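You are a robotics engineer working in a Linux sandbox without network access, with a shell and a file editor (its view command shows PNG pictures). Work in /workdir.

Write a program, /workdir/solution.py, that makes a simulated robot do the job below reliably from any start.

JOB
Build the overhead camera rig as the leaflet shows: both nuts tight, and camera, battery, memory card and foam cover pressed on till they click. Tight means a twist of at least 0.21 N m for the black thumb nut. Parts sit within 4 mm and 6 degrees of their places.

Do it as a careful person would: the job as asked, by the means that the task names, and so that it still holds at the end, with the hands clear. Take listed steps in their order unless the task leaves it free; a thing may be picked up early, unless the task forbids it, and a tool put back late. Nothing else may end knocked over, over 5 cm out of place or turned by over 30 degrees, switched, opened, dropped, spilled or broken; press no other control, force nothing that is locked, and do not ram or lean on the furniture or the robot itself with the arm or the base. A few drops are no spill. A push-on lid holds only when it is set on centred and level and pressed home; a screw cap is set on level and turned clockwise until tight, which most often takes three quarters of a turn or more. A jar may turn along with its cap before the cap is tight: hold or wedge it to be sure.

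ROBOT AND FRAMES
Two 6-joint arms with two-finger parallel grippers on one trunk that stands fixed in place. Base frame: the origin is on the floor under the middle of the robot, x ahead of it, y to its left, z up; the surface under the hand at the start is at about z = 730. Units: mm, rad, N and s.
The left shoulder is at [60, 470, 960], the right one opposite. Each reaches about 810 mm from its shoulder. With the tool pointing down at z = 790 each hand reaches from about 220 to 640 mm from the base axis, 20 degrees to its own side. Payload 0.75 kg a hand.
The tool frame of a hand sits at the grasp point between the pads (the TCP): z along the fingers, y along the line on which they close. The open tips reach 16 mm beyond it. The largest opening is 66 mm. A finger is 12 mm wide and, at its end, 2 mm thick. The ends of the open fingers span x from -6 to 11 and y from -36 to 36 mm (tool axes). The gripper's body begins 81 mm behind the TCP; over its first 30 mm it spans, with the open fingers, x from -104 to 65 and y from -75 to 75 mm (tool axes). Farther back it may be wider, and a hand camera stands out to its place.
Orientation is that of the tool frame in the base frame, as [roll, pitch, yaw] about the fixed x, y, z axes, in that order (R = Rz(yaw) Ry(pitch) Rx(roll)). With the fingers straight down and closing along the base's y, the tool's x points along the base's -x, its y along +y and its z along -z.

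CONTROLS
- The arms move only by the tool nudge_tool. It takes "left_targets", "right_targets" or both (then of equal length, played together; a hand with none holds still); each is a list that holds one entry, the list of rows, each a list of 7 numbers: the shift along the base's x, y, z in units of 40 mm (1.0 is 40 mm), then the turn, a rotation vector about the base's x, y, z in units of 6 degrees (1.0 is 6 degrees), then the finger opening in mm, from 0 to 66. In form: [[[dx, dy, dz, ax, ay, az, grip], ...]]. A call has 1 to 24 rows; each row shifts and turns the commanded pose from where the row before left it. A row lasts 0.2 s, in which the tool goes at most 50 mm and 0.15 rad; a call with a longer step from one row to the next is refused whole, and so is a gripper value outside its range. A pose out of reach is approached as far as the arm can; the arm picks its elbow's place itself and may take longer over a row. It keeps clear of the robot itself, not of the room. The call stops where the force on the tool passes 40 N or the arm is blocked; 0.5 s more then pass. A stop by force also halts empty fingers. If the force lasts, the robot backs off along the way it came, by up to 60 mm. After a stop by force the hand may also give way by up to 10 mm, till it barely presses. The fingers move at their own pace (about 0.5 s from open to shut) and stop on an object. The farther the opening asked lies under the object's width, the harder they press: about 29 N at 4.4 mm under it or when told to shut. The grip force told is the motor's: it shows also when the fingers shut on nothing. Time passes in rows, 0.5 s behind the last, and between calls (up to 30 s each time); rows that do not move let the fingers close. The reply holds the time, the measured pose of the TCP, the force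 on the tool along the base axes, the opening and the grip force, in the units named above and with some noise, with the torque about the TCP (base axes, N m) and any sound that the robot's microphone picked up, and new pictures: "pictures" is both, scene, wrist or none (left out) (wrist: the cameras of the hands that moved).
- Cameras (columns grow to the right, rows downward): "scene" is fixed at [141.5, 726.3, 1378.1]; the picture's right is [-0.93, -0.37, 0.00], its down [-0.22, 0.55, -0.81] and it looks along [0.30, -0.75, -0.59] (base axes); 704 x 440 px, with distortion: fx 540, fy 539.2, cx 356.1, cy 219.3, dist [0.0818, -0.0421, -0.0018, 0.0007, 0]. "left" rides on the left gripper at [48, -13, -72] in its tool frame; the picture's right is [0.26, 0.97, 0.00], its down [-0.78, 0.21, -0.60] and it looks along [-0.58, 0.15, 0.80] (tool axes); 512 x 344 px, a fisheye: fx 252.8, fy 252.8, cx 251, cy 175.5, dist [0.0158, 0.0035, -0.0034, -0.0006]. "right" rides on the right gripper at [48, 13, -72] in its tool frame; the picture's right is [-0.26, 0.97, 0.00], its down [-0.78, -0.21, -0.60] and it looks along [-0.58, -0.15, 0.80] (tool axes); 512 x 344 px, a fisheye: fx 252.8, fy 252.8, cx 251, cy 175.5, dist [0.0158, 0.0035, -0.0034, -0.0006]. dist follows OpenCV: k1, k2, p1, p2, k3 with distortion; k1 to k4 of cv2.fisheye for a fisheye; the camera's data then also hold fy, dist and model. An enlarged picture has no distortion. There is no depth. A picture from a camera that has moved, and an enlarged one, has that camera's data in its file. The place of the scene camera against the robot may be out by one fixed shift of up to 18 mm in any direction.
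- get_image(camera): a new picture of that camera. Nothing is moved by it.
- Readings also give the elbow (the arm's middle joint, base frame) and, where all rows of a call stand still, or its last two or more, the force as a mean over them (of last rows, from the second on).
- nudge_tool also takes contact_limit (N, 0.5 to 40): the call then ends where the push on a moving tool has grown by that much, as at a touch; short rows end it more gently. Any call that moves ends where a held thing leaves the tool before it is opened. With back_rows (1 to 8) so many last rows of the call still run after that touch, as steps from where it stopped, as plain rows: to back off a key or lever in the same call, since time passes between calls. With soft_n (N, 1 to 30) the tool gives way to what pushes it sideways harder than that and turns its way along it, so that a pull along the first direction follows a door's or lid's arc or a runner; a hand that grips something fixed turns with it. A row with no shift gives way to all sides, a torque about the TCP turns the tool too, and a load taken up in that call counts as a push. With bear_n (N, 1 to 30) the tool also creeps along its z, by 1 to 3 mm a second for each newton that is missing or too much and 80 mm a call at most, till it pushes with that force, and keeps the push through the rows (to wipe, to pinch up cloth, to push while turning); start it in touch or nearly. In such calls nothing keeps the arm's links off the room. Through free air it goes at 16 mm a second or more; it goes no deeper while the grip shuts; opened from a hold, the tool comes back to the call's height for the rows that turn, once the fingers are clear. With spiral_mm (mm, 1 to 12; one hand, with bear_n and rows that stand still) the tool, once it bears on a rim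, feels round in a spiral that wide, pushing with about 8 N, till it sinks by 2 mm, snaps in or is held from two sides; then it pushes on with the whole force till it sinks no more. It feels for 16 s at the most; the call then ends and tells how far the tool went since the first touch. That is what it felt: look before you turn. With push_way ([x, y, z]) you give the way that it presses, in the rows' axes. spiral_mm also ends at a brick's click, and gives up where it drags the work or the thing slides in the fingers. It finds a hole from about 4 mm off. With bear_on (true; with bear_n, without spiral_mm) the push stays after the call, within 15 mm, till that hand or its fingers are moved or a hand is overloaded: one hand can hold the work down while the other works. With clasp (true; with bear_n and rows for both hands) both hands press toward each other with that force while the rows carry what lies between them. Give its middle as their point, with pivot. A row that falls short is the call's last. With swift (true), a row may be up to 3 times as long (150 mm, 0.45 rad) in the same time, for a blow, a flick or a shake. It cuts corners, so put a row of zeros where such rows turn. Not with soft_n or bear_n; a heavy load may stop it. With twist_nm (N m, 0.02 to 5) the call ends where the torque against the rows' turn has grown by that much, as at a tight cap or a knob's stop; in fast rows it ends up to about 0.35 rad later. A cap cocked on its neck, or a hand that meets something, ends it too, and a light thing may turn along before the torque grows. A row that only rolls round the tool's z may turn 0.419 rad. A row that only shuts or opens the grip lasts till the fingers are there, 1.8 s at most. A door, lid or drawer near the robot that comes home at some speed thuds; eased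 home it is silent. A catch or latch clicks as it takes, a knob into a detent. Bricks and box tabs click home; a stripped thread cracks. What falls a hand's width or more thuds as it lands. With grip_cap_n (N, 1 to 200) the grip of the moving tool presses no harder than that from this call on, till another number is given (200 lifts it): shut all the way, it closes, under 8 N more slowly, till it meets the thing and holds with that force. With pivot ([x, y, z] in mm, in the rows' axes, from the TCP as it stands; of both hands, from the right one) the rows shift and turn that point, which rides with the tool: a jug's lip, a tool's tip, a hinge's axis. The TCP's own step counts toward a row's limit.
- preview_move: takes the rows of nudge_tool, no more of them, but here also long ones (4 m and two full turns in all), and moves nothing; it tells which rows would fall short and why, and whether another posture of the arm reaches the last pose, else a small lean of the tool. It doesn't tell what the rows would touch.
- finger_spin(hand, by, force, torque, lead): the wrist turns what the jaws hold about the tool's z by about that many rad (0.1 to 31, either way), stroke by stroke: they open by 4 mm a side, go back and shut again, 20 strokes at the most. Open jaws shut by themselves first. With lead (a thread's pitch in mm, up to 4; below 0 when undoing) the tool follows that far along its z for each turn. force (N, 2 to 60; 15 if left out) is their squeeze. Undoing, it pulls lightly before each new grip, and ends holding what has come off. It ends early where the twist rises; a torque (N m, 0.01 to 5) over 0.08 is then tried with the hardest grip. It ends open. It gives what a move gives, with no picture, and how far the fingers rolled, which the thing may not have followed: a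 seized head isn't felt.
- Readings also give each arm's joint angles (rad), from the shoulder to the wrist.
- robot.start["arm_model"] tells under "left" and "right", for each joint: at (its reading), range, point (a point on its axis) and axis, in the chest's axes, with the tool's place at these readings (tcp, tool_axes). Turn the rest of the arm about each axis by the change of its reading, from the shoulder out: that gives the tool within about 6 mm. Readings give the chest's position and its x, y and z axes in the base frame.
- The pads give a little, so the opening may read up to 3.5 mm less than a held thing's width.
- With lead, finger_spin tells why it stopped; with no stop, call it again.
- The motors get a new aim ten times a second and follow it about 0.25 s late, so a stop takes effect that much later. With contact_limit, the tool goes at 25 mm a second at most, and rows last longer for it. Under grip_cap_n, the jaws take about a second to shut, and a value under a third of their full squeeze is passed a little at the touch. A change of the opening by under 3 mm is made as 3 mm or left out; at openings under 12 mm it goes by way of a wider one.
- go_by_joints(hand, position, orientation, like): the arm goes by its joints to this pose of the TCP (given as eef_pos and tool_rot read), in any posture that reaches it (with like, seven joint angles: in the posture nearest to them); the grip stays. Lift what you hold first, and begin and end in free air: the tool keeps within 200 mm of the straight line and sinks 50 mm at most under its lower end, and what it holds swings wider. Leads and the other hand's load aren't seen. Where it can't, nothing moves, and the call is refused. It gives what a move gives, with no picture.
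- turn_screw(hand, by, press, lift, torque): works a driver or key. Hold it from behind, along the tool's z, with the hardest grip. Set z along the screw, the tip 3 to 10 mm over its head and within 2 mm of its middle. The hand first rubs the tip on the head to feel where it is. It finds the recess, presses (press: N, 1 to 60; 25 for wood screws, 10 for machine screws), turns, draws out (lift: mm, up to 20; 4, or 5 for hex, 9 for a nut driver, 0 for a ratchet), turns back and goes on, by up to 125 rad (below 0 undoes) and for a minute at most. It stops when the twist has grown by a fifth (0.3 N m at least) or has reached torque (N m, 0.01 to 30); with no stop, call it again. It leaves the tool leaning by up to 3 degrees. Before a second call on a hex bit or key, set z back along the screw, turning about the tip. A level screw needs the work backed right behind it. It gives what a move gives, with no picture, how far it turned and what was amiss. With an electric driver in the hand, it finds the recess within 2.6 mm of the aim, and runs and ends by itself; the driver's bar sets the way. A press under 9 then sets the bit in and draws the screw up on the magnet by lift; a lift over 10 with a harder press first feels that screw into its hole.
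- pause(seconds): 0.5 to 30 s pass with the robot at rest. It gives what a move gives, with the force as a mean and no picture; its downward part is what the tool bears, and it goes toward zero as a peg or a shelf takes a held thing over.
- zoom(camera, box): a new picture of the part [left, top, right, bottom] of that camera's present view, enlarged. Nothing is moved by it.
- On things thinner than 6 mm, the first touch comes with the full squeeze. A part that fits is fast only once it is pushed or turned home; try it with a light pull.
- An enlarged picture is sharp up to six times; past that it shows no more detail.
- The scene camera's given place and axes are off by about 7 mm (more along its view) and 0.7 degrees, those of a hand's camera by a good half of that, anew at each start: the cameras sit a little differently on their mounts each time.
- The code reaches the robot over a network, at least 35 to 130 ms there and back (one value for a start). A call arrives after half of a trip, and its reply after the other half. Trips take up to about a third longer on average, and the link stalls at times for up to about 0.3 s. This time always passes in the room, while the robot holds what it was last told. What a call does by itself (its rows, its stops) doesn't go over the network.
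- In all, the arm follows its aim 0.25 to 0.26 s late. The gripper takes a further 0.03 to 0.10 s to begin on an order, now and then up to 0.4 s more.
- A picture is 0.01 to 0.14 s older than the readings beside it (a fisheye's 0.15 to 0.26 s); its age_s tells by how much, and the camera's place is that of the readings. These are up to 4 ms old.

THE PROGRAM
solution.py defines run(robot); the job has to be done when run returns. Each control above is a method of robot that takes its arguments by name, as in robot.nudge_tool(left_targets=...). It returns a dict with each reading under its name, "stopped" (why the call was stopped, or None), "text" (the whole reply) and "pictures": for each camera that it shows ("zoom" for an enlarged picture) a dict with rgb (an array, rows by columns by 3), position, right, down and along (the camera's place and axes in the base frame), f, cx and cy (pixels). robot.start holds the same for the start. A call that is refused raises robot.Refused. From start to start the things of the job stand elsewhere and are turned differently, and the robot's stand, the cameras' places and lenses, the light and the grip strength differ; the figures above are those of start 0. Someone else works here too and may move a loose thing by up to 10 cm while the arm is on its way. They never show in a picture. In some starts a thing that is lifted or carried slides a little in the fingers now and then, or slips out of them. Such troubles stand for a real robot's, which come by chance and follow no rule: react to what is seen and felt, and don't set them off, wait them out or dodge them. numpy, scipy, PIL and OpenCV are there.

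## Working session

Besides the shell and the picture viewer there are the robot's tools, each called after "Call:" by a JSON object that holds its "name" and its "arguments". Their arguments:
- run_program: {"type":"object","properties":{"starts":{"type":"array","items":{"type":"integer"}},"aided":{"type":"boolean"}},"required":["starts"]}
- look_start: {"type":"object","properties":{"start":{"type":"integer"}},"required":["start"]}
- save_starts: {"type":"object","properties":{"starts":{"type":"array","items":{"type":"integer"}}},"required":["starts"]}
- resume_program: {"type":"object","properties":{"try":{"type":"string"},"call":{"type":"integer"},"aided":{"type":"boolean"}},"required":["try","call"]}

Start 0 reads:
time: 0.0
left_eef_pos: [322.7, 143.6, 1010.6]
left_tool_rot: [3.129, -0.009, 3.14]
left_ft_force: [0.2, -0.1, -0.1]
left_moment: [-0.02, 0.02, -0.01]
left_gripper_width: 66.1
left_grip_force: 0.1
left_joint angles: [0.894, 0.22, 0.0, 1.449, 0.0, 1.489, 0.89]
left_elbow: [137.0, 374.2, 1240.0]
right_eef_pos: [316.1, -158.0, 1087.2]
right_tool_rot: [-3.129, -0.007, -3.136]
right_ft_force: [-0.3, 0.2, 0.3]
right_moment: [0.04, -0.01, -0.01]
right_gripper_width: 66.1
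right_grip_force: 0.1
right_joint angles: [0.885, 0.169, 0.0, 1.265, -0.002, 1.721, 0.88]
right_elbow: [129.0, -386.1, 1246.0]
chest position: [-0.1, -0.1, 960.0]
chest axes: [[1.0, 0.0004, 0.0], [-0.0004, 1.0, 0.0], [0.0, 0.0, 1.0]]
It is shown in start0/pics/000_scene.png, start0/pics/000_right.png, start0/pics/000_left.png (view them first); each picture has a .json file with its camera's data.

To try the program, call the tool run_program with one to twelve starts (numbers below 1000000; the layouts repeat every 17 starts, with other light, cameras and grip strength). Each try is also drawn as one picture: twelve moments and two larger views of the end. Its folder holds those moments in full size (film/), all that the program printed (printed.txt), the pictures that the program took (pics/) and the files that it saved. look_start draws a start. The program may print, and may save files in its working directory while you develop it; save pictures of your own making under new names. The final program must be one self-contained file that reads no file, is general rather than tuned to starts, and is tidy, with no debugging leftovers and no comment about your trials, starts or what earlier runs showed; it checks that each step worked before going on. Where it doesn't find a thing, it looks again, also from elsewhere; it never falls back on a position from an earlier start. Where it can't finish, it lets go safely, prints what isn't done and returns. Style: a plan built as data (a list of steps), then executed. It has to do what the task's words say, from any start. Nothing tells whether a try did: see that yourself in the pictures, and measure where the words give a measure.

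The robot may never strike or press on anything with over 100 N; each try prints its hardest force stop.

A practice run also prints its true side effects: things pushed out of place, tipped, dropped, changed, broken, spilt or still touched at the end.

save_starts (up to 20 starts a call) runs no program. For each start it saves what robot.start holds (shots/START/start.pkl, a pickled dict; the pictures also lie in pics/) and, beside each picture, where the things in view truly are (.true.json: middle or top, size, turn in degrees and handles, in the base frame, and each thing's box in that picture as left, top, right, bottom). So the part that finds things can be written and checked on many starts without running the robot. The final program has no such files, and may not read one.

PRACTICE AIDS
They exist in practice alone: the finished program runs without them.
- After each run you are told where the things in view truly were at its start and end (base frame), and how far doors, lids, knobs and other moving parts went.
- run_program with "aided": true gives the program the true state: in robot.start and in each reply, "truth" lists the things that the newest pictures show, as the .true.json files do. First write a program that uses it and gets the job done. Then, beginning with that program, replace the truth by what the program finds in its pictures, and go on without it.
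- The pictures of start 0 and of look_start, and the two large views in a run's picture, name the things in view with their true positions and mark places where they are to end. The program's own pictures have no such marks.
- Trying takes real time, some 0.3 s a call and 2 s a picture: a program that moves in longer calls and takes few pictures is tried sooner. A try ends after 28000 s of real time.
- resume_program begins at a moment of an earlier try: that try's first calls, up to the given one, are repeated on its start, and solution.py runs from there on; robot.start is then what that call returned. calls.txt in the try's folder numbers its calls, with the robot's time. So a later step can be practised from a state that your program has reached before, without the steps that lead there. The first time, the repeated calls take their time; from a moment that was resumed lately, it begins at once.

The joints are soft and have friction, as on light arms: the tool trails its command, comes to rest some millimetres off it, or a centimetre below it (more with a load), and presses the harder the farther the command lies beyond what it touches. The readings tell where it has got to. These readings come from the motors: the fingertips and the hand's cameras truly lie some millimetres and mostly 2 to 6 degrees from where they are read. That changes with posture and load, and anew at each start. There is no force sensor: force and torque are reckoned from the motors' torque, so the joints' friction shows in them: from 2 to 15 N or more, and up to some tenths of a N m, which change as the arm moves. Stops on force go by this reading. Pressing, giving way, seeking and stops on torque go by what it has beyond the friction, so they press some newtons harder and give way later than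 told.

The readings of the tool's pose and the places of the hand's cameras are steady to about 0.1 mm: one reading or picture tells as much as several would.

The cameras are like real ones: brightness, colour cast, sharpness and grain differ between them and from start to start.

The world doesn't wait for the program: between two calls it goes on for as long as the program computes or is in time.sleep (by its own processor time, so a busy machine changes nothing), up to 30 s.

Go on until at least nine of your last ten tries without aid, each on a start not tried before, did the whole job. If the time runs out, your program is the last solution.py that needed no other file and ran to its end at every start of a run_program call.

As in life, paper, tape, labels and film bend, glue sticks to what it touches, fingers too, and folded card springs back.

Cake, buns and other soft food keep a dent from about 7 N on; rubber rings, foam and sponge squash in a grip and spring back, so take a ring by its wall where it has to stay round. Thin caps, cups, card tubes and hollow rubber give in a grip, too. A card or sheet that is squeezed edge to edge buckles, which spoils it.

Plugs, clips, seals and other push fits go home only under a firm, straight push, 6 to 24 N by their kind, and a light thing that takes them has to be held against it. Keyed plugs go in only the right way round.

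```bash
cd /workdir; ls -laR . | head -50; cat start0/pics/*.json; nproc; free -g; python3 -c "import sys, cv2, numpy, scipy; print(sys.version, cv2.__version__, numpy.__version__, scipy.__version__)"
```

```text
.:
total 16
drwxr-xr-x  4 agent agent 4096 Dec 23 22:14 .
drwxr-xr-x 22 root  root  4096 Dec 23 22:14 ..
drwxr-xr-x  2 agent agent 4096 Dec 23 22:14 pics
drwxr-xr-x  3 agent agent 4096 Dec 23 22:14 start0

./pics:
total 8
drwxr-xr-x 2 agent agent 4096 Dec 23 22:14 .
drwxr-xr-x 4 agent agent 4096 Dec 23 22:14 ..

./start0:
total 12
drwxr-xr-x 3 agent agent 4096 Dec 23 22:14 .
drwxr-xr-x 4 agent agent 4096 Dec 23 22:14 ..
drwxr-xr-x 2 agent agent 4096 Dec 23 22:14 pics

./start0/pics:
total 964
drwxr-xr-x 2 agent agent   4096 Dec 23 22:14 .
drwxr-xr-x 3 agent agent   4096 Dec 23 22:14 ..
-rw-r--r-- 1 agent agent    273 Jan  1  1970 000_left.json
-rw-r--r-- 1 agent agent 258689 Jan  1  1970 000_left.png
-rw-r--r-- 1 agent agent    276 Jan  1  1970 000_right.json
-rw-r--r-- 1 agent agent 278121 Jan  1  1970 000_right.png
-rw-r--r-- 1 agent agent    275 Jan  1  1970 000_scene.json
-rw-r--r-- 1 agent agent 424238 Jan  1  1970 000_scene.png
{"position": [274.5, 130.0, 1083.2], "right": [-0.2525, 0.9675, 0.0142], "down": [0.7822, 0.1955, 0.5916], "along": [0.5696, 0.1605, -0.8061], "f": 252.8, "cx": 251.0, "cy": 175.5, "fy": 252.8, "dist": [0.0158, 0.0035, -0.0034, -0.0006], "model": "fisheye", "age_s": 0.191}{"position": [268.3, -144.8, 1158.8], "right": [0.2528, 0.9674, -0.0134], "down": [0.7806, -0.1958, 0.5936], "along": [0.5716, -0.1605, -0.8046], "f": 252.8, "cx": 251.0, "cy": 175.5, "fy": 252.8, "dist": [0.0158, 0.0035, -0.0034, -0.0006], "model": "fisheye", "age_s": 0.178}{"position": [141.5, 726.3, 1378.1], "right": [-0.9298, -0.3681, 0.0], "down": [-0.2163, 0.5465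, -0.809], "along": [0.2978, -0.7522, -0.5878], "f": 540.0, "cx": 356.1, "cy": 219.3, "fy": 539.2, "dist": [0.0818, -0.0421, -0.0018, 0.0007, 0], "model": "radial", "age_s": 0.074}2
               total        used        free      shared  buff/cache   available
Mem:               3           0           3           0           0           3
Swap:              0           0           0
3.13.15 (main, Aug  5 2026, 12:25:43) [GCC 15.3.0] 4.12.0 2.3.5 1.16.1
```

View /workdir/start0/pics/000_scene.png

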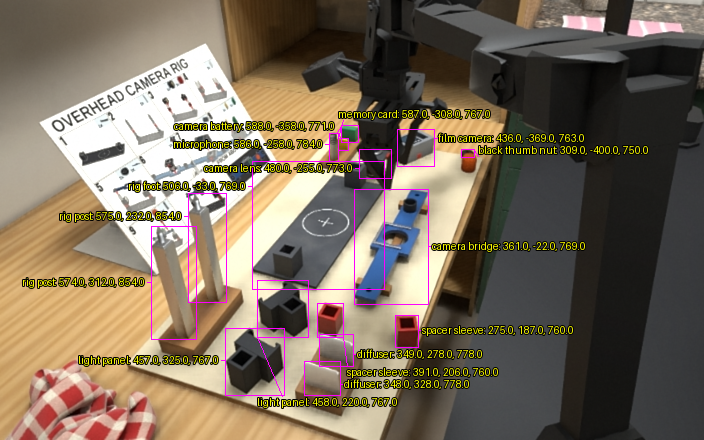

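View /workdir/start0/pics/000_right.png

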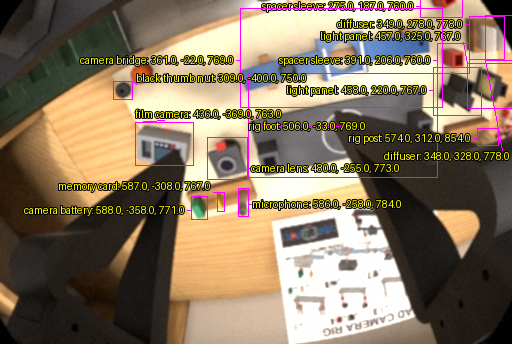

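View /workdir/start0/pics/000_left.png

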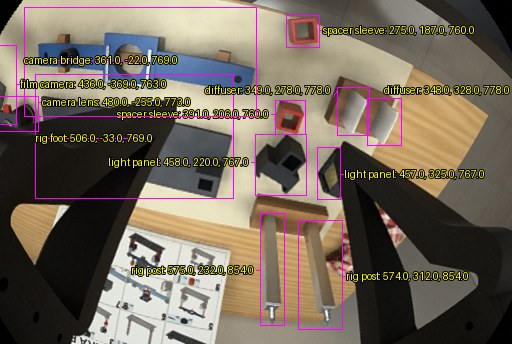

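Call:
{"name": "save_starts", "arguments": {"starts": [0,1,2,3,4,5,6,7,8,9,10,11,12,13,14,15,16]}}

```text
shots/0: start.pkl, pics/000_scene.true.json, pics/000_right.true.json, pics/000_left.true.json
shots/1: start.pkl, pics/000_scene.true.json, pics/000_right.true.json, pics/000_left.true.json
shots/2: start.pkl, pics/000_scene.true.json, pics/000_right.true.json, pics/000_left.true.json
shots/3: start.pkl, pics/000_scene.true.json, pics/000_right.true.json, pics/000_left.true.json
shots/4: start.pkl, pics/000_scene.true.json, pics/000_right.true.json, pics/000_left.true.json
shots/5: start.pkl, pics/000_scene.true.json, pics/000_right.true.json, pics/000_left.true.json
shots/6: start.pkl, pics/000_scene.true.json, pics/000_right.true.json, pics/000_left.true.json
shots/7: start.pkl, pics/000_scene.true.json, pics/000_right.true.json, pics/000_left.true.json
shots/8: start.pkl, pics/000_scene.true.json, pics/000_right.true.json, pics/000_left.true.json
shots/9: start.pkl, pics/000_scene.true.json, pics/000_right.true.json, pics/000_left.true.json
shots/10: start.pkl, pics/000_scene.true.json, pics/000_right.true.json, pics/000_left.true.json
shots/11: start.pkl, pics/000_scene.true.json, pics/000_right.true.json, pics/000_left.true.json
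shots/12: start.pkl, pics/000_scene.true.json, pics/000_right.true.json, pics/000_left.true.json
shots/13: start.pkl, pics/000_scene.true.json, pics/000_right.true.json, pics/000_left.true.json
shots/14: start.pkl, pics/000_scene.true.json, pics/000_right.true.json, pics/000_left.true.json
shots/15: start.pkl, pics/000_scene.true.json, pics/000_right.true.json, pics/000_left.true.json
shots/16: start.pkl, pics/000_scene.true.json, pics/000_right.true.json, pics/000_left.true.json
```

Call:
{"name": "look_start", "arguments": {"start": 1}}

```text
time: 0.0
left_eef_pos: [374.0, 184.0, 997.5]
left_tool_rot: [3.131, -0.011, 3.138]
left_ft_force: [-0.1, -0.1, -0.2]
left_moment: [0.0, 0.0, 0.01]
left_gripper_width: 65.9
left_grip_force: 0.0
left_joint angles: [0.738, 0.244, 0.0, 1.457, 0.0, 1.456, 0.733]
left_elbow: [156.1, 381.9, 1237.0]
right_eef_pos: [330.0, -124.8, 995.7]
right_tool_rot: [-3.128, -0.009, -3.138]
right_ft_force: [-0.5, -0.3, -0.2]
right_moment: [0.04, 0.01, 0.01]
right_gripper_width: 65.9
right_grip_force: 0.1
right_joint angles: [0.908, 0.291, 0.0, 1.395, -0.002, 1.471, 0.902]
right_elbow: [147.8, -357.0, 1230.2]
chest position: [0.1, 0.1, 959.9]
chest axes: [[1.0, 0.0, 0.0], [0.0, 1.0, 0.0], [0.0, 0.0, 1.0]]
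pictures: runs/002_start1/pics/000_scene.png, runs/002_start1/pics/000_right.png, runs/002_start1/pics/000_left.png
```

```bash
cd /workdir; ls -R shots/0 runs; cat shots/0/pics/000_scene.true.json; echo; python3 -c "
import pickle
d=pickle.load(open('shots/0/start.pkl','rb'))
for k,v in d.items():
    if k=='pictures':
        for c,p in v.items(): print(c,{a:(b.shape if hasattr(b,'shape') and b.ndim>1 else b) for a,b in p.items()})
    else: print(k,repr(v))
"
```

```text
runs:
002_start1

runs/002_start1:
pics

runs/002_start1/pics:
000_left.json
000_left.png
000_right.json
000_right.png
000_scene.json
000_scene.png

shots/0:
pics
start.pkl

shots/0/pics:
000_left.json
000_left.png
000_left.true.json
000_right.json
000_right.png
000_right.true.json
000_scene.json
000_scene.png
000_scene.true.json
{"time_s": 0.0, "things": [{"name": "rig foot", "centre": [506.0, -33.0, 769.0], "size": [344.0, 124.0, 55.0], "yaw": 89.0, "tilt": 0, "foot_top_z": [742.0, 797.0], "box": [252, 161, 384, 289]}, {"name": "rig post", "centre": [574.0, 312.0, 854.0], "size": [20.0, 20.0, 214.0], "yaw": -89.0, "tilt": 0, "foot_top_z": [747.0, 961.0], "box": [151, 226, 196, 339]}, {"name": "spacer sleeve", "centre": [391.0, 206.0, 760.0], "size": [30.0, 30.0, 36.0], "yaw": -89.0, "tilt": 0, "foot_top_z": [742.0, 778.0], "box": [317, 303, 343, 337]}, {"name": "light panel", "centre": [458.0, 220.0, 767.0], "size": [62.0, 58.0, 50.0], "yaw": -21.0, "tilt": 0, "foot_top_z": [742.0, 792.0], "box": [257, 280, 308, 337]}, {"name": "diffuser", "centre": [348.0, 328.0, 778.0], "size": [4.0, 48.0, 64.0], "yaw": -89.0, "tilt": 1, "foot_top_z": [746.0, 810.0], "box": [304, 361, 340, 395]}, {"name": "rig post", "centre": [575.0, 232.0, 854.0], "size": [20.0, 20.0, 214.0], "yaw": -89.0, "tilt": 0, "foot_top_z":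 [747.0, 961.0], "box": [188, 193, 226, 302]}, {"name": "spacer sleeve", "centre": [275.0, 187.0, 760.0], "size": [30.0, 30.0, 36.0], "yaw": 23.0, "tilt": 0, "foot_top_z": [742.0, 778.0], "box": [395, 315, 418, 347]}, {"name": "light panel", "centre": [457.0, 325.0, 767.0], "size": [62.0, 58.0, 50.0], "yaw": -101.0, "tilt": 0, "foot_top_z": [742.0, 792.0], "box": [225, 328, 284, 395]}, {"name": "diffuser", "centre": [349.0, 278.0, 778.0], "size": [4.0, 48.0, 64.0], "yaw": -89.0, "tilt": 1, "foot_top_z": [746.0, 810.0], "box": [319, 334, 353, 366]}, {"name": "camera bridge", "centre": [361.0, -22.0, 769.0], "size": [336.0, 72.0, 26.0], "yaw": -89.0, "tilt": 0, "foot_top_z": [756.0, 782.0], "box": [354, 189, 428, 304]}, {"name": "camera lens", "centre": [480.0, -255.0, 773.0], "size": [56.0, 68.0, 62.0], "yaw": -89.0, "tilt": 0, "foot_top_z": [742.0, 804.0], "box": [359, 149, 391, 178]}, {"name": "microphone", "centre": [586.0, -258.0, 784.0], "size": [18.0, 18.0, 76.0], "yaw": -89.0, "tilt": 0, "foot_top_z": [746.0, 822.0], "box": [329, 133, 338, 161]}, {"name": "black thumb nut", "centre": [309.0, -400.0, 750.0], "size": [30.0, 30.0, 16.0], "yaw": -77.0, "tilt": 0, "foot_top_z": [742.0, 758.0], "box": [461, 149, 474, 157]}, {"name": "film camera", "centre": [436.0, -369.0, 763.0], "size": [96.0, 56.0, 42.0], "yaw": -119.0, "tilt": 0, "foot_top_z": [742.0, 784.0], "box": [397, 129, 434, 166]}, {"name": "camera battery", "centre": [588.0, -358.0, 771.0], "size": [18.0, 36.0, 42.0], "yaw": -89.0, "tilt": 0, "foot_top_z": [750.0, 792.0], "box": [341, 125, 358, 142]}, {"name": "memory card", "centre": [587.0, -308.0, 767.0], "size": [4.0, 30.0, 38.0], "yaw": -89.0, "tilt": 0, "foot_top_z": [748.0, 786.0], "box": [338, 138, 348, 150]}]}
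stopped None
text 'time: 0.0\nleft_eef_pos: [322.7, 143.6, 1010.6]\nleft_tool_rot: [3.129, -0.009, 3.14]\nleft_ft_force: [0.2, -0.1, -0.1]\nleft_moment: [-0.02, 0.02, -0.01]\nleft_gripper_width: 66.1\nleft_grip_force: 0.1\nleft_joint angles: [0.894, 0.22, 0.0, 1.449, 0.0, 1.489, 0.89]\nleft_elbow: [137.0, 374.2, 1240.0]\nright_eef_pos: [316.1, -158.0, 1087.2]\nright_tool_rot: [-3.129, -0.007, -3.136]\nright_ft_force: [-0.3, 0.2, 0.3]\nright_moment: [0.04, -0.01, -0.01]\nright_gripper_width: 66.1\nright_grip_force: 0.1\nright_joint angles: [0.885, 0.169, 0.0, 1.265, -0.002, 1.721, 0.88]\nright_elbow: [129.0, -386.1, 1246.0]\nchest position: [-0.1, -0.1, 960.0]\nchest axes: [[1.0, 0.0004, 0.0], [-0.0004, 1.0, 0.0], [0.0, 0.0, 1.0]]'
time 0.0
left_eef_pos [322.7, 143.6, 1010.6]
left_tool_rot [3.129, -0.009, 3.14]
left_ft_force [0.2, -0.1, -0.1]
left_moment [-0.02, 0.02, -0.01]
left_gripper_width 66.1
left_grip_force 0.1
left_joint angles [0.894, 0.22, 0.0, 1.449, 0.0, 1.489, 0.89]
left_elbow [137.0, 374.2, 1240.0]
right_eef_pos [316.1, -158.0, 1087.2]
right_tool_rot [-3.129, -0.007, -3.136]
right_ft_force [-0.3, 0.2, 0.3]
right_moment [0.04, -0.01, -0.01]
right_gripper_width 66.1
right_grip_force 0.1
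right_joint angles [0.885, 0.169, 0.0, 1.265, -0.002, 1.721, 0.88]
right_elbow [129.0, -386.1, 1246.0]
chest position [-0.1, -0.1, 960.0]
chest axes [[1.0, 0.0004, 0.0], [-0.0004, 1.0, 0.0], [0.0, 0.0, 1.0]]
scene {'position': array([ 141.5,  726.3, 1378.1]), 'right': array([-0.9298, -0.3681,  0.    ]), 'down': array([-0.2163,  0.5465, -0.809 ]), 'along': array([ 0.2978, -0.7522, -0.5878]), 'f': 540.0, 'cx': 356.1, 'cy': 219.3, 'fy': 539.2, 'dist': array([ 0.0818, -0.0421, -0.0018,  0.0007,  0.    ]), 'model': 'radial', 'age_s': 0.074, 'rgb': (440, 704, 3)}
right {'position': array([ 268.3, -144.8, 1158.8]), 'right': array([ 0.2528,  0.9674, -0.0134]), 'down': array([ 0.7806, -0.1958,  0.5936]), 'along': array([ 0.5716, -0.1605, -0.8046]), 'f': 252.8, 'cx': 251.0, 'cy': 175.5, 'fy': 252.8, 'dist': array([ 0.0158,  0.0035, -0.0034, -0.0006]), 'model': 'fisheye', 'age_s': 0.178, 'rgb': (344, 512, 3)}
left {'position': array([ 274.5,  130. , 1083.2]), 'right': array([-0.2525,  0.9675,  0.0142]), 'down': array([0.7822, 0.1955, 0.5916]), 'along': array([ 0.5696,  0.1605, -0.8061]), 'f': 252.8, 'cx': 251.0, 'cy': 175.5, 'fy': 252.8, 'dist': array([ 0.0158,  0.0035, -0.0034, -0.0006]), 'model': 'fisheye', 'age_s': 0.191, 'rgb': (344, 512, 3)}
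arm_model {'left': {'at': [0.89326, 0.22044, 0.0, 1.44897, 0.00017, 1.48807, 0.89012], 'range': [[-3.05433, 3.05433], [-1.81514, 1.22173], [0.0, 0.0], [0.03491, 3.10669], [-3.05433, 3.05433], [-1.8326, 2.19911], [-3.05433, 3.05433]], 'point': [[60.0, 470.0, -48.0], [60.0, 470.0, 0.0], [60.0, 470.0, 0.0], [137.5, 373.6, 279.7], [262.3, 218.5, 260.0], [324.7, 141.0, 250.2], [323.6, 142.3, 145.4]], 'axis': [[0.0, 0.0, -1.0], [0.7792, 0.6268, 0.0], [0.0, 0.0, 0.0], [0.7792, 0.6268, 0.0], [-0.6238, 0.7754, 0.0985], [0.7792, 0.6268, -0.0001], [0.0101, -0.0124, 0.9999]], 'slides': [False, False, False, False, False, False, False], 'tcp': [322.7, 143.5, 50.5], 'tool_axes': [[-1.0, 0.0024, 0.0093], [0.0025, 0.9999, 0.0123], [-0.0093, 0.0124, -0.9999]]}, 'right': {'at': [0.88471, 0.16842, 0.0, 1.26536, -0.00192, 1.72159, 0.87947], 'range': [[-3.05433, 3.05433], [-1.81514, 1.22173], [0.0, 0.0], [0.03491, 3.10669], [-3.05433, 3.05433], [-1.8326, 2.19911], [-3.05433, 3.05433]], 'point': [[60.0, -470.0, -48.1], [60.0, -470.0, 0.0], [60.0, -470.0, 0.0], [129.1, -385.7, 285.8], [254.6, -232.4, 313.1], [317.3, -155.7, 326.7], [316.6, -157.0, 222.0]], 'axis': [[0.0, 0.0, 1.0], [-0.7737, 0.6336, 0.0], [0.0, 0.0, 0.0], [-0.7737, 0.6336, 0.0], [0.6276, 0.7664, 0.1366], [-0.7735, 0.6338, -0.0019], [-0.0073, -0.0118, -0.9999]], 'slides': [False, False, False, False, False, False, False], 'tcp': [316.0, -158.1, 127.0], 'tool_axes': [[-1.0, -0.0041, 0.0065], [-0.0041, 0.9999, -0.0118], [-0.0065, -0.0118, -0.9999]]}}
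```

View /workdir/runs/002_start1/pics/000_scene.png

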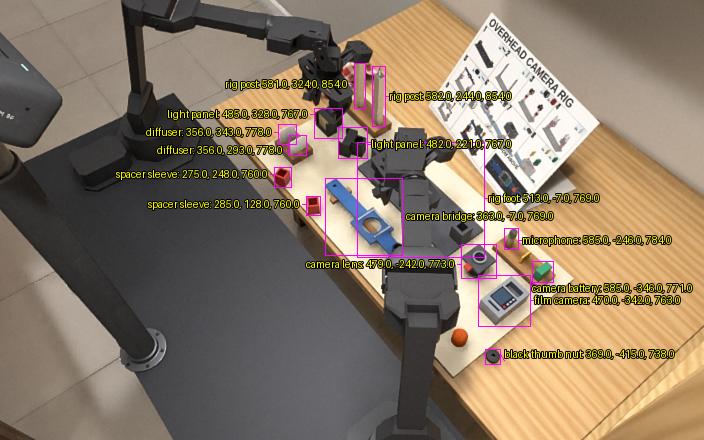

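```bash
cd /workdir; cat > montage.py <<'E'
import sys, cv2, numpy as np
def montage(files, out, cols=3, scale=1.0, label=True):
    ims=[cv2.imread(f) for f in files]
    ims=[cv2.resize(i,None,fx=scale,fy=scale,interpolation=cv2.INTER_AREA if scale<1 else cv2.INTER_CUBIC) for i in ims]
    h=max(i.shape[0] for i in ims); w=max(i.shape[1] for i in ims)
    rows=(len(ims)+cols-1)//cols
    M=np.zeros((rows*h,cols*w,3),np.uint8)
    for k,i in enumerate(ims):
        if label: cv2.putText(i,files[k][-28:],(3,12),0,0.4,(0,255,255),1)
        M[k//cols*h:k//cols*h+i.shape[0],k%cols*w:k%cols*w+i.shape[1]]=i
    cv2.imwrite(out,M)
if __name__=='__main__':
    montage(sys.argv[4:],sys.argv[1],int(sys.argv[2]),float(sys.argv[3]))
E
mkdir -p v; python3 montage.py v/m1.png 3 0.8 shots/{0,1,2,3,4,5,6,7,8}/pics/000_scene.png; python3 montage.py v/m2.png 3 0.8 shots/{9,10,11,12,13,14,15,16}/pics/000_scene.png
python3 -c "
import pickle,json
for s in range(17):
    d=pickle.load(open(f'shots/{s}/start.pkl','rb'))
    print(s,d['scene']['position'] if 'scene' in d else d['pictures']['scene']['position'], d['left_eef_pos'], d['right_eef_pos'], d['chest position'])
"
```

```text
0 [ 141.5  726.3 1378.1] [322.7, 143.6, 1010.6] [316.1, -158.0, 1087.2] [-0.1, -0.1, 960.0]
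1 [-129.7 -591.9 1950.9] [374.0, 184.0, 997.5] [330.0, -124.8, 995.7] [0.1, 0.1, 959.9]
2 [ 357.9  635.6 1494.9] [262.5, 121.3, 1085.5] [312.4, -165.1, 1042.0] [0.1, -0.1, 960.1]
3 [ 184.5  660.  1360.2] [341.2, 89.3, 1029.0] [368.9, -195.4, 1030.1] [-0.1, 0.0, 960.0]
4 [ 264.8  611.3 1498.8] [274.2, 91.7, 1082.5] [376.1, -180.4, 1013.3] [0.1, 0.0, 959.8]
5 [-164.3 -888.1 2279.2] [328.2, 130.0, 1047.9] [308.3, -172.0, 1052.4] [0.1, -0.0, 960.2]
6 [ 292.7  801.5 1345.4] [323.4, 142.5, 1024.6] [330.8, -123.0, 1030.7] [0.0, 0.0, 960.1]
7 [ 237.5  615.4 1434.7] [327.3, 132.8, 1052.9] [320.4, -147.5, 1053.1] [-0.1, -0.0, 960.2]
8 [ 351.2  749.  1368.8] [339.0, 97.0, 985.8] [375.4, -180.9, 1001.2] [0.2, 0.0, 960.1]
9 [ -174.4 -1023.9  2086.3] [327.5, 131.8, 1031.8] [317.3, -154.2, 1018.8] [-0.0, -0.1, 960.1]
10 [ -496.8 -1078.   1756.5] [382.9, 163.9, 985.5] [334.8, -112.1, 1049.4] [-0.1, -0.0, 960.1]
11 [-101.   946.1 2157.7] [321.0, 147.8, 1043.8] [333.1, -115.0, 987.6] [-0.0, 0.1, 960.0]
12 [ 272.3  503.6 1622.3] [274.6, 88.5, 1050.8] [261.2, -123.3, 1085.9] [-0.1, -0.1, 960.1]
13 [-171.6 -728.5 1912.2] [383.5, 162.9, 983.4] [317.5, -153.7, 1027.4] [-0.1, -0.1, 960.1]
14 [ 350.7  789.  1371.9] [319.0, 152.4, 1050.3] [329.0, -126.1, 1009.5] [0.2, 0.0, 960.0]
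15 [  51.4  625.1 1912.5] [266.4, 112.9, 1068.2] [261.2, -123.0, 1076.2] [-0.1, -0.0, 960.1]
16 [-275.2  845.4 2157.9] [336.0, 106.2, 1011.6] [320.4, -149.0, 1038.4] [0.1, -0.2, 960.1]
```

View /workdir/v/m1.png

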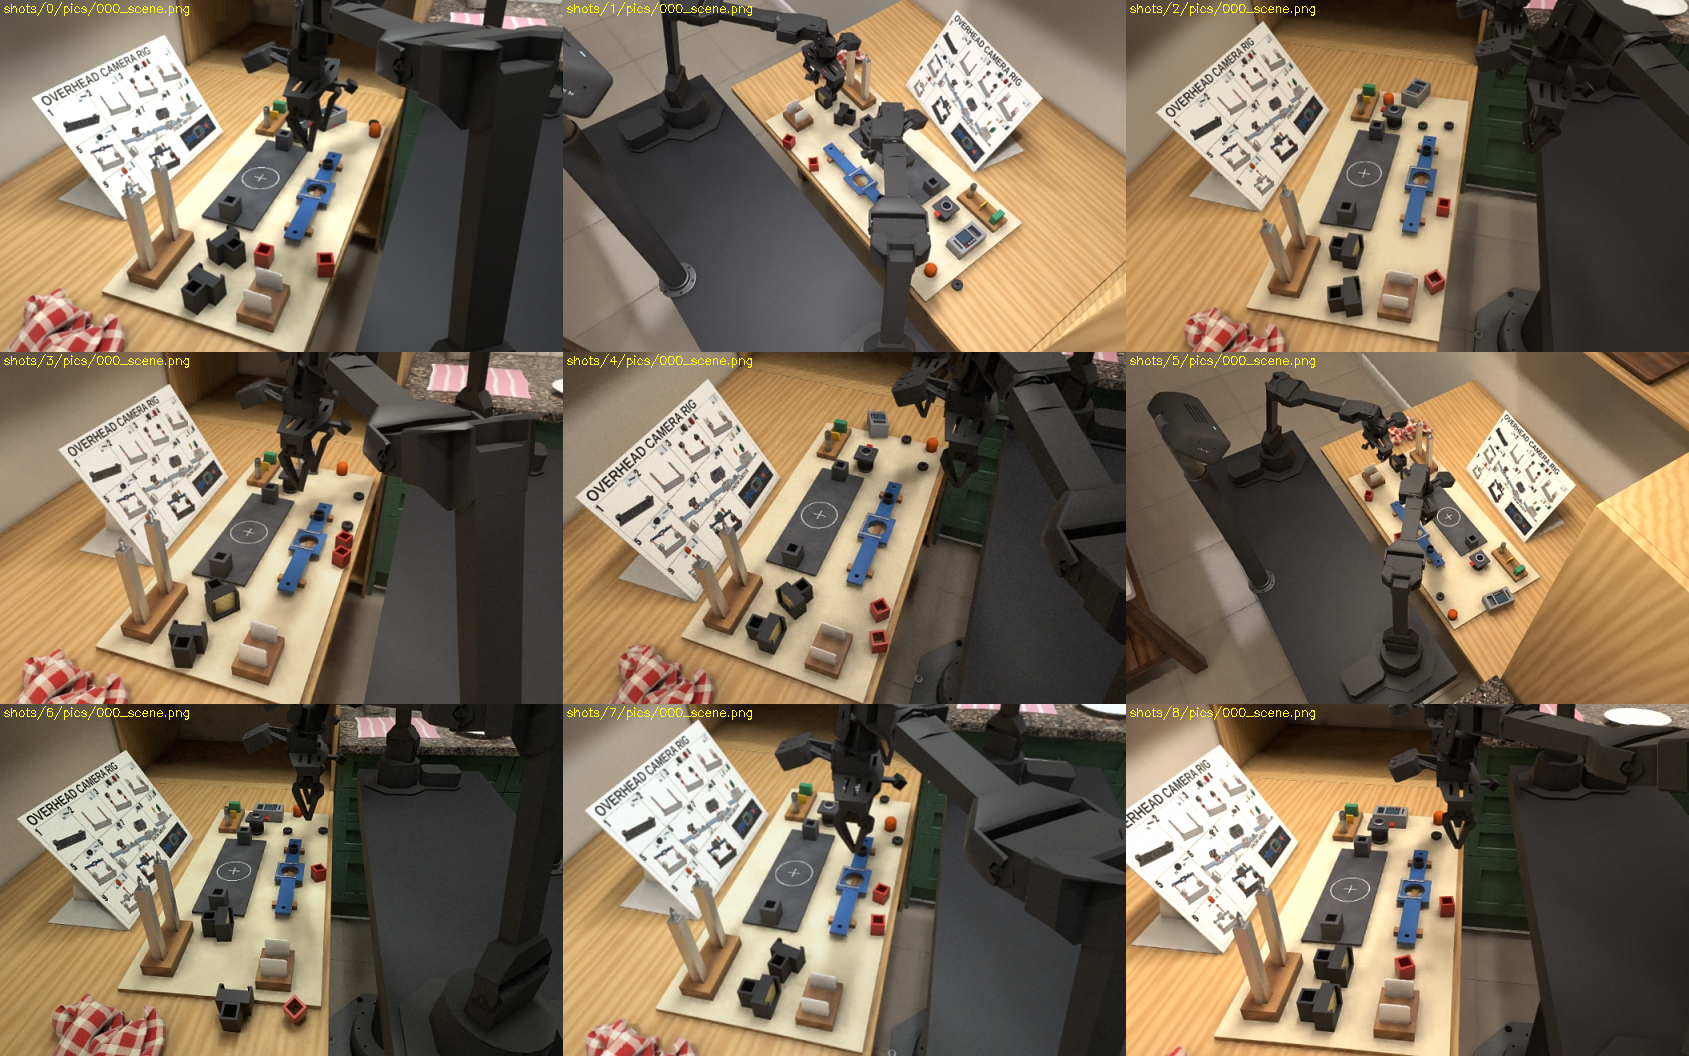

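View /workdir/v/m2.png

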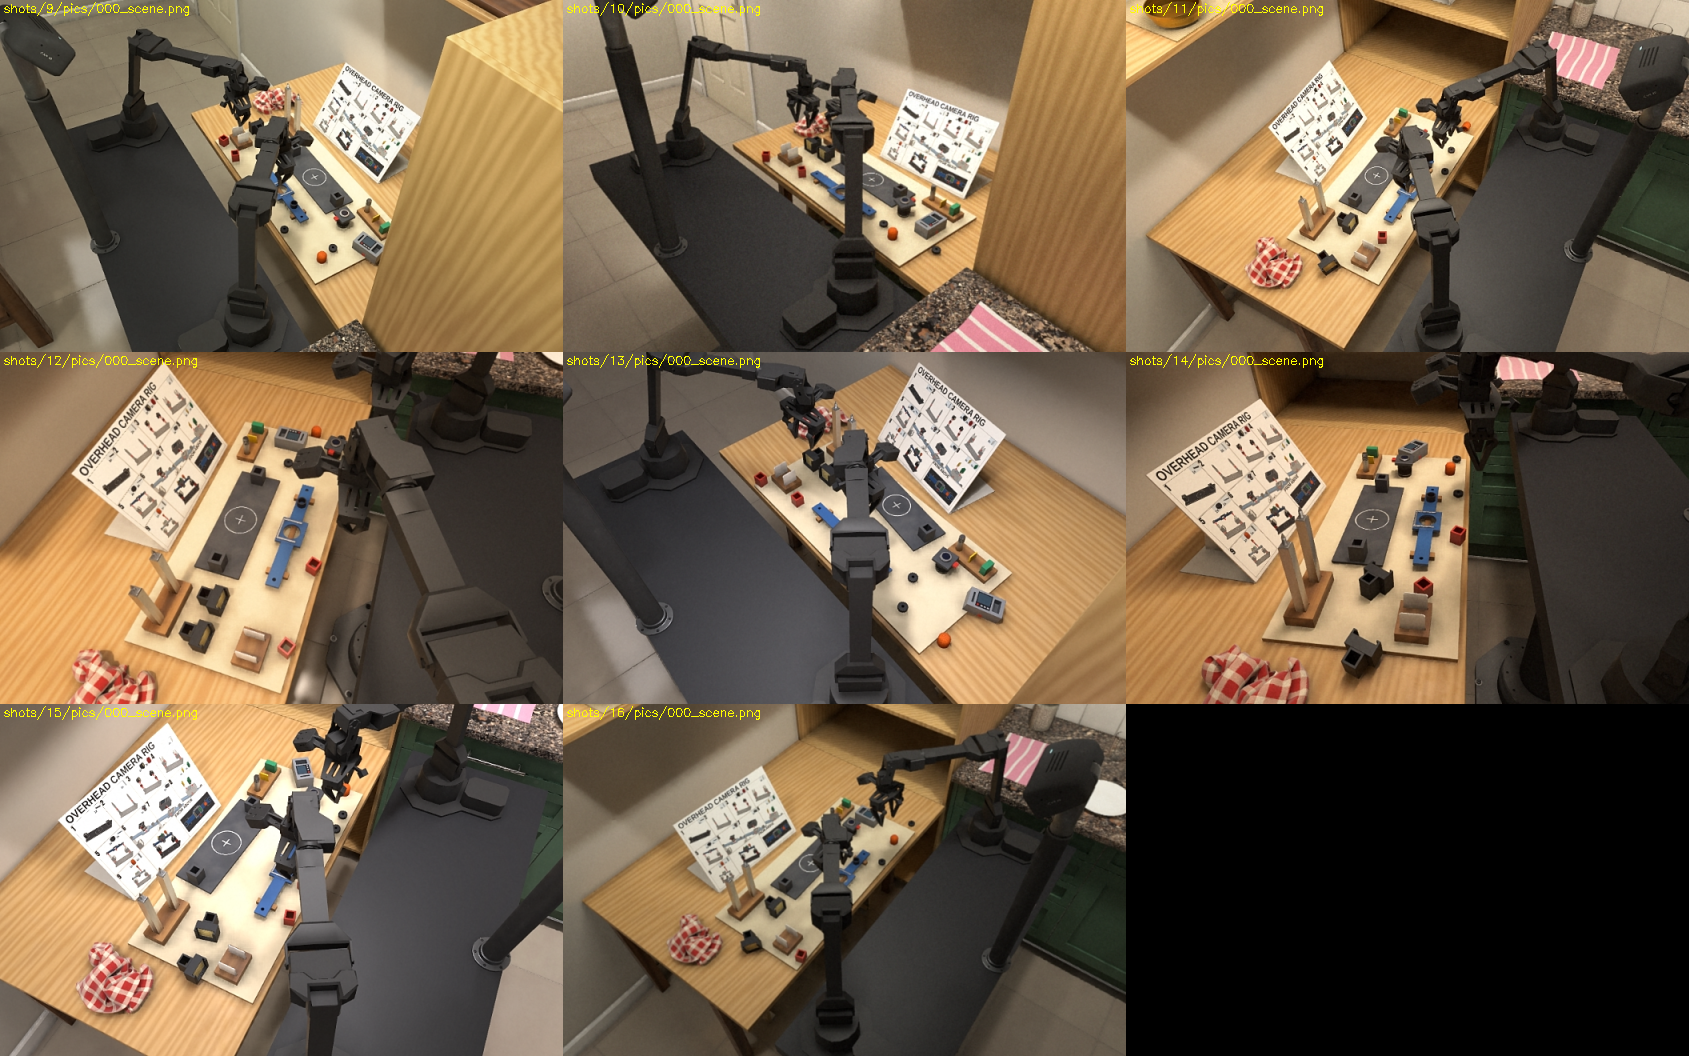

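```bash
cd /workdir; python3 - <<'E'
import json
import collections
T=collections.defaultdict(list)
for s in range(17):
    seen={}
    for c in ('scene','left','right'):
        for t in json.load(open(f'shots/{s}/pics/000_{c}.true.json'))['things']:
            seen[(t['name'],tuple(t['centre']))]=t
    for (n,c),t in sorted(seen.items()):
        T[n].append((s,[int(x) for x in c],int(t['yaw']),t['size'],t['foot_top_z'],{k:v for k,v in t.items() if k not in('name','centre','size','yaw','tilt','foot_top_z','box')}))
for n,l in T.items():
    print(n,l[0][3],l[0][4],l[0][5]); print('   ',' '.join(f'{s}:{c[0]},{c[1]},{c[2]}/{y}' for s,c,y,*_ in l))
E
cat > solution.py <<'E'
import numpy as np
from PIL import Image
def run(robot):
    print(robot.start.keys())
    r=robot.preview_move(right_targets=[[[1,0,0,0,0,0,66]]])
    print(r)
    r=robot.nudge_tool(right_targets=[[[0.3,0.3,0.1,0,-1,0,66]]*6],pictures='both')
    print(r['text'])
    print(r.keys())
    r=robot.zoom(camera='right',box=[128,86,384,258])
    print(r['text']); print({k:v for k,v in r['pictures']['zoom'].items() if k!='rgb'}, r['pictures']['zoom']['rgb'].shape)
    r=robot.zoom(camera='scene',box=[30,40,280,270])
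    print(r['text']); print({k:v for k,v in r['pictures']['zoom'].items() if k!='rgb'}, r['pictures']['zoom']['rgb'].shape)
E
```

```text
black thumb nut [30.0, 30.0, 16.0] [742.0, 758.0] {}
    0:309,-400,750/-77 1:342,-266,750/8 1:369,-415,738/131 2:418,-297,750/170 2:493,-280,750/-89 3:296,-320,750/163 3:297,-174,750/136 4:367,-291,750/165 4:441,-396,750/151 5:289,-188,750/-103 5:298,-337,750/-113 6:289,-271,750/-12 6:399,-258,750/170 7:288,-252,750/155 7:353,-446,750/-5 8:385,-284,750/-139 8:502,-427,738/18 9:340,-182,750/140 9:444,-330,750/-3 10:404,-242,750/139 10:449,-432,738/42 11:342,-160,750/-172 11:370,-275,750/27 12:372,-428,738/139 12:504,-265,750/-135 13:325,-343,750/-26 13:413,-292,750/-175 14:342,-175,750/158 14:355,-389,750/101 15:295,-262,750/117 15:297,-324,750/-12 16:341,-191,750/-115 16:367,-457,738/13
camera battery [18.0, 36.0, 42.0] [750.0, 792.0] {}
    0:588,-358,771/-89 1:585,-346,771/-90 2:685,-392,771/-89 3:588,-410,771/-90 4:638,-360,771/-90 5:588,-410,771/-90 6:588,-360,771/-90 7:588,-410,771/-90 8:638,-360,771/-90 9:638,-360,771/-90 10:624,-361,771/-91 11:639,-351,771/-90 12:638,-360,771/-90 13:585,-409,771/-89 14:638,-360,771/-90 15:586,-395,771/-90 16:641,-363,771/-89
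camera bridge [336.0, 72.0, 26.0] [756.0, 782.0] {}
    0:361,-22,769/-89 1:363,-7,769/-90 2:460,-56,769/-89 3:368,-70,769/-90 4:418,-20,769/-90 5:368,-70,769/-90 6:368,-20,769/-90 7:368,-70,769/-90 8:418,-20,769/-90 9:418,-20,769/-90 10:409,-18,769/-91 11:418,-12,769/-90 12:418,-20,769/-90 13:361,-72,769/-89 14:418,-20,769/-90 15:368,-54,769/-90 16:414,-27,769/-89
camera lens [56.0, 68.0, 62.0] [742.0, 804.0] {}
    0:480,-255,773/-89 1:479,-242,773/-90 2:584,-276,773/84 3:482,-305,773/-90 4:519,-246,773/2 5:482,-305,773/-90 6:491,-255,773/-94 7:482,-305,773/-90 8:532,-255,773/-90 9:532,-255,773/-90 10:509,-241,773/73 11:501,-258,773/-12 12:379,-339,773/171 13:509,-326,773/9 14:523,-284,773/91 15:402,-321,773/180 16:533,-260,773/-89
diffuser [4.0, 48.0, 64.0] [746.0, 810.0] {}
    0:348,328,778/-89 0:349,278,778/-89 1:356,293,778/-90 1:356,343,778/-90 2:449,245,778/-89 2:449,295,778/-89 3:363,231,778/-90 3:363,281,778/-90 4:413,281,778/-90 4:413,331,778/-90 5:363,231,778/-90 5:363,281,778/-90 6:363,281,778/-90 6:363,331,778/-90 7:363,231,778/-90 7:363,281,778/-90 8:413,281,778/-90 8:413,331,778/-90 9:413,281,778/-90 9:413,331,778/-90 10:408,283,778/-91 10:409,333,778/-91 11:411,288,778/-90 11:411,338,778/-90 12:413,281,778/-90 12:413,331,778/-90 13:351,278,778/-89 13:352,228,778/-89 14:413,281,778/-90 14:413,331,778/-90 15:365,247,778/-90 15:365,297,778/-90 16:403,324,778/-89 16:404,274,778/-89
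film camera [96.0, 56.0, 42.0] [742.0, 784.0] {}
    0:436,-369,763/-119 1:470,-342,763/0 2:540,-425,763/-108 3:480,-451,763/111 4:543,-430,760/113 5:457,-458,763/171 6:473,-355,763/0 7:465,-461,763/-55 8:523,-355,763/0 9:546,-392,763/-73 10:509,-355,763/-1 11:444,-423,760/91 12:523,-355,763/0 13:496,-479,760/-61 14:505,-404,763/-119 15:484,-427,763/-54 16:526,-360,763/1
light panel [62.0, 58.0, 50.0] [742.0, 792.0] {}
    0:457,325,767/-101 0:458,220,767/-21 1:482,221,767/120 1:485,328,767/-180 2:549,295,767/-159 2:580,191,767/-179 3:482,164,767/142 3:487,282,767/-76 4:517,223,767/64 4:542,315,767/-180 5:492,175,767/180 5:492,265,767/180 6:423,404,761/-90 6:502,205,767/-173 7:452,192,767/-102 7:472,270,767/-180 8:542,225,767/180 8:542,315,767/180 9:503,324,767/90 9:542,225,767/180 10:537,225,767/179 10:538,315,767/179 11:511,396,763/154 11:541,233,767/-180 12:542,225,767/180 12:542,315,767/180 13:481,264,767/-179 13:482,174,767/-179 14:500,397,762/-111 14:510,220,767/-119 15:455,326,767/180 15:473,208,767/102 16:501,377,765/143 16:534,220,767/-179
memory card [4.0, 30.0, 38.0] [748.0, 786.0] {}
    0:587,-308,767/-89
microphone [18.0, 18.0, 76.0] [746.0, 822.0] {}
    0:586,-258,784/-89 1:585,-246,784/-90 2:684,-292,784/-89 3:588,-310,784/-90 4:638,-260,784/-90 5:588,-310,784/-90 6:588,-260,784/-90 7:588,-310,784/-90 8:638,-260,784/-90 9:638,-260,784/-90 10:625,-261,784/-91 11:639,-251,784/-90 12:638,-260,784/-90 13:584,-309,784/-89 14:638,-260,784/-90 15:587,-295,784/-90 16:639,-263,784/-89
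rig foot [344.0, 124.0, 55.0] [742.0, 797.0] {}
    0:506,-33,769/89 1:513,-7,769/-90 2:610,-53,769/-89 3:518,-70,769/-90 4:568,-20,769/-90 5:518,-70,769/-90 6:518,-20,769/-90 7:518,-70,769/-90 8:568,-20,769/-90 9:568,-20,769/-90 10:559,-20,769/-91 11:568,-12,769/-90 12:568,-20,769/-90 13:564,-63,769/-97 14:568,-20,769/-90 15:576,-67,769/-95 16:564,-24,769/-89
rig post [20.0, 20.0, 214.0] [747.0, 961.0] {}
    0:574,312,854/-89 0:575,232,854/-89 1:581,324,854/-90 1:582,244,854/-90 2:674,278,854/-89 2:675,198,854/-89 3:588,180,854/-90 3:588,260,854/-90 4:638,230,854/-90 4:638,310,854/-90 5:588,180,854/-90 5:588,260,854/-90 6:588,230,854/-90 6:588,310,854/-90 7:588,180,854/-90 7:588,260,854/-90 8:638,230,854/-90 8:638,310,854/-90 9:638,230,854/-90 9:638,310,854/-90 10:633,229,854/-91 10:634,309,854/-91 11:636,319,854/-90 11:637,239,854/-90 12:638,230,854/-90 12:638,310,854/-90 13:577,261,854/-89 13:578,181,854/-89 14:638,230,854/-90 14:638,310,854/-90 15:589,195,854/-90 15:590,275,854/-90 16:628,307,854/-89 16:630,227,854/-89
spacer sleeve [30.0, 30.0, 36.0] [742.0, 778.0] {}
    0:275,187,760/23 0:391,206,760/-89 1:275,248,760/-64 1:285,128,760/-30 2:384,225,760/-48 2:391,26,760/0 3:284,-42,760/157 3:290,-98,760/158 4:330,258,760/-61 4:347,192,760/-135 5:297,-56,760/-105 5:300,180,760/47 6:294,-23,760/-150 6:318,392,754/-133 7:291,56,760/-171 7:298,-37,760/-108 8:343,27,760/100 8:412,212,760/26 9:347,330,760/-163 9:349,227,760/72 10:336,369,760/-40 10:378,183,760/-28 11:347,-1,760/-119 11:398,225,760/119 12:334,63,760/-18 12:338,280,760/-110 13:285,305,760/99 13:328,155,760/-89 14:336,31,760/-25 14:403,222,760/-40 15:290,86,760/15 15:297,-28,760/-108 16:326,320,760/-164 16:336,137,760/157
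```

Call:
{"name": "run_program", "arguments": {"starts": [0], "aided": true}}

```text
start 0: the program ran to its end; ended at 2 s after 4 calls; force stops 0; side effects: none; picture: runs/003_start0/film.png
truly, at the start (base frame, mm): rig foot middle [506.0, -33.0, 769.0], turned 89.0 degrees; rig post middle [574.0, 312.0, 854.0], turned -89.0 degrees; spacer sleeve middle [391.0, 206.0, 760.0], turned -89.0 degrees; light panel middle [458.0, 220.0, 767.0], turned -21.0 degrees; diffuser middle [348.0, 328.0, 778.0], turned -89.0 degrees; rig post middle [575.0, 232.0, 854.0], turned -89.0 degrees; spacer sleeve middle [275.0, 187.0, 760.0], turned 23.0 degrees; light panel middle [457.0, 325.0, 767.0], turned -101.0 degrees; diffuser middle [349.0, 278.0, 778.0], turned -89.0 degrees; camera bridge middle [361.0, -22.0, 769.0], turned -89.0 degrees; camera lens middle [480.0, -255.0, 773.0], turned -89.0 degrees; microphone middle [586.0, -258.0, 784.0], turned -89.0 degrees; black thumb nut middle [309.0, -400.0, 750.0], turned -77.0 degrees; film camera middle [436.0, -369.0, 763.0], turned -119.0 degrees; camera battery middle [588.0, -358.0, 771.0], turned -89.0 degrees; memory card middle [587.0, -308.0, 767.0], turned -89.0 degrees
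truly, at the end (base frame, mm): rig foot middle [506.0, -33.0, 769.0], turned 89.0 degrees; rig post middle [574.0, 312.0, 854.0], turned -89.0 degrees; spacer sleeve middle [391.0, 206.0, 760.0], turned -89.0 degrees; light panel middle [458.0, 220.0, 767.0], turned -21.0 degrees; diffuser middle [348.0, 328.0, 778.0], turned -89.0 degrees; rig post middle [575.0, 232.0, 854.0], turned -89.0 degrees; spacer sleeve middle [275.0, 187.0, 760.0], turned 23.0 degrees; light panel middle [457.0, 325.0, 767.0], turned -101.0 degrees; diffuser middle [349.0, 278.0, 778.0], turned -89.0 degrees; camera bridge middle [361.0, -22.0, 769.0], turned -89.0 degrees; camera lens middle [480.0, -255.0, 773.0], turned -89.0 degrees; microphone middle [586.0, -258.0, 784.0], turned -89.0 degrees; black thumb nut middle [309.0, -400.0, 750.0], turned -77.0 degrees; black thumb nut middle [533.0, -407.0, 750.0], turned 0.0 degrees; film camera middle [436.0, -369.0, 763.0], turned -119.0 degrees; camera battery middle [588.0, -358.0, 771.0], turned -89.0 degrees
rophone', 'centre': [586.0, -258.0, 784.0], 'size': [18.0, 18.0, 76.0], 'yaw': -89.0, 'tilt': 0, 'foot_top_z': [746.0, 822.0]}, {'name': 'black thumb nut', 'centre': [309.0, -400.0, 750.0], 'size': [30.0, 30.0, 16.0], 'yaw': -77.0, 'tilt': 0, 'foot_top_z': [742.0, 758.0]}, {'name': 'film camera', 'centre': [436.0, -369.0, 763.0], 'size': [96.0, 56.0, 42.0], 'yaw': -119.0, 'tilt': 0, 'foot_top_z': [742.0, 784.0]}, {'name': 'camera battery', 'centre': [588.0, -358.0, 771.0], 'size': [18.0, 36.0, 42.0], 'yaw': -89.0, 'tilt': 0, 'foot_top_z': [750.0, 792.0]}, {'name': 'memory card', 'centre': [587.0, -308.0, 767.0], 'size': [4.0, 30.0, 38.0], 'yaw': -89.0, 'tilt': 0, 'foot_top_z': [748.0, 786.0]}], 'pictures': {}}
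time: 1.8
left_eef_pos: [322.9, 143.7, 1010.5]
left_tool_rot: [3.128, -0.009, 3.14]
left_ft_force: [0.5, -0.2, 0.6]
left_moment: [-0.03, 0.01, 0.01]
left_gripper_width: 66.1
left_grip_force: 0.1
left_joint angles: [0.894, 0.22, 0.0, 1.449, -0.002, 1.489, 0.89]
left_elbow: [138.0, 374.1, 1240.0]
right_eef_pos: [385.1, -87.8, 1109.7]
right_tool_rot: [-3.119, 0.613, -3.119]
right_ft_force: [-1.9, -1.8, -1.5]
right_moment: [-0.03, 0.09, -0.04]
right_gripper_width: 66.1
right_grip_force: 0.0
right_joint angles: [1.07, 0.284, 0.0, 1.147, -0.541, 1.421, 1.058]
right_elbow: [128.0, -346.0, 1231.2]
right joints allow a turn about the tool's z of: [1.92, -4.014]
chest position: [-0.1, -0.1, 960.0]
chest axes: [[1.0, 0.0, 0.0], [0.0, 1.0, 0.0], [0.0, 0.0, 1.0]]
dict_keys(['stopped', 'text', 'time', 'left_eef_pos', 'left_tool_rot', 'left_ft_force', 'left_moment', 'left_gripper_width', 'left_grip_force', 'left_joint angles', 'left_elbow', 'right_eef_pos', 'right_tool_rot', 'right_ft_force', 'right_moment', 'right_gripper_width', 'right_grip_force', 'right_joint angles', 'right_elbow', "right joints allow a turn about the tool's z of", 'chest position', 'chest axes', 'truth', 'pictures'])
1.75 times; it has an f, cx and cy of its own
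{'position': array([ 304.3,  -75.2, 1140.2]), 'right': array([0.2026, 0.9707, 0.1288]), 'down': array([ 0.2916, -0.1854,  0.9384]), 'along': array([ 0.9348, -0.1526, -0.3207]), 'f': 443.0, 'cx': 243.8, 'cy': 263.4, 'age_s': 0.187} (512, 512, 3)
1.93 times; it has an f, cx and cy of its own
{'position': array([ 141.5,  726.3, 1378.1]), 'right': array([-0.9298, -0.3681,  0.    ]), 'down': array([-0.2163,  0.5465, -0.809 ]), 'along': array([ 0.2978, -0.7522, -0.5878]), 'f': 1044.7, 'cx': 681.9, 'cy': 343.4, 'age_s': 0.077} (442, 704, 3)
```

```bash
cd /workdir; ls -R runs/003_start0 | head -40; cat runs/003_start0/calls.txt | cut -c1-200; head -c 900 runs/003_start0/printed.txt; python3 montage.py v/m1.png 2 1 runs/003_start0/pics/00[1-9]*.png
```

```text
runs/003_start0:
calls.txt
film
film.png
pics
printed.txt
solution.py

runs/003_start0/film:
00_0s.png
01_0s.png
02_0s.png
03_2s.png
04_2s.png
05_2s.png
06_2s.png
07_2s.png
08_2s.png
09_2s.png
10_2s.png
11_2s.png

runs/003_start0/pics:
000_left.json
000_left.png
000_right.json
000_right.png
000_scene.json
000_scene.png
002_right.json
002_right.png
002_scene.json
002_scene.png
003_zoom.json
003_zoom.png
004_zoom.json
004_zoom.png
1 0.1 s preview_move
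2 1.8 s nudge_tool
3 1.9 s zoom
4 1.9 s zoom
dict_keys(['stopped', 'text', 'time', 'left_eef_pos', 'left_tool_rot', 'left_ft_force', 'left_moment', 'left_gripper_width', 'left_grip_force', 'left_joint angles', 'left_elbow', 'right_eef_pos', 'right_tool_rot', 'right_ft_force', 'right_moment', 'right_gripper_width', 'right_grip_force', 'right_joint angles', 'right_elbow', 'chest position', 'chest axes', 'truth', 'pictures', 'arm_model'])
{'stopped': None, 'text': 'every row is in reach', 'every row is in reach': '', 'truth': [{'name': 'rig foot', 'centre': [506.0, -33.0, 769.0], 'size': [344.0, 124.0, 55.0], 'yaw': 89.0, 'tilt': 0, 'foot_top_z': [742.0, 797.0]}, {'name': 'rig post', 'centre': [574.0, 312.0, 854.0], 'size': [20.0, 20.0, 214.0], 'yaw': -89.0, 'tilt': 0, 'foot_top_z': [747.0, 961.0]}, {'name': 'spacer sleeve', 'centre': [391.0, 206.0, 760.0], 'size': [30.0, 30.0, 36.0], 'yaw': -89.0, 'tilt': 0, 'foot_top_z': [742.0, 778
```

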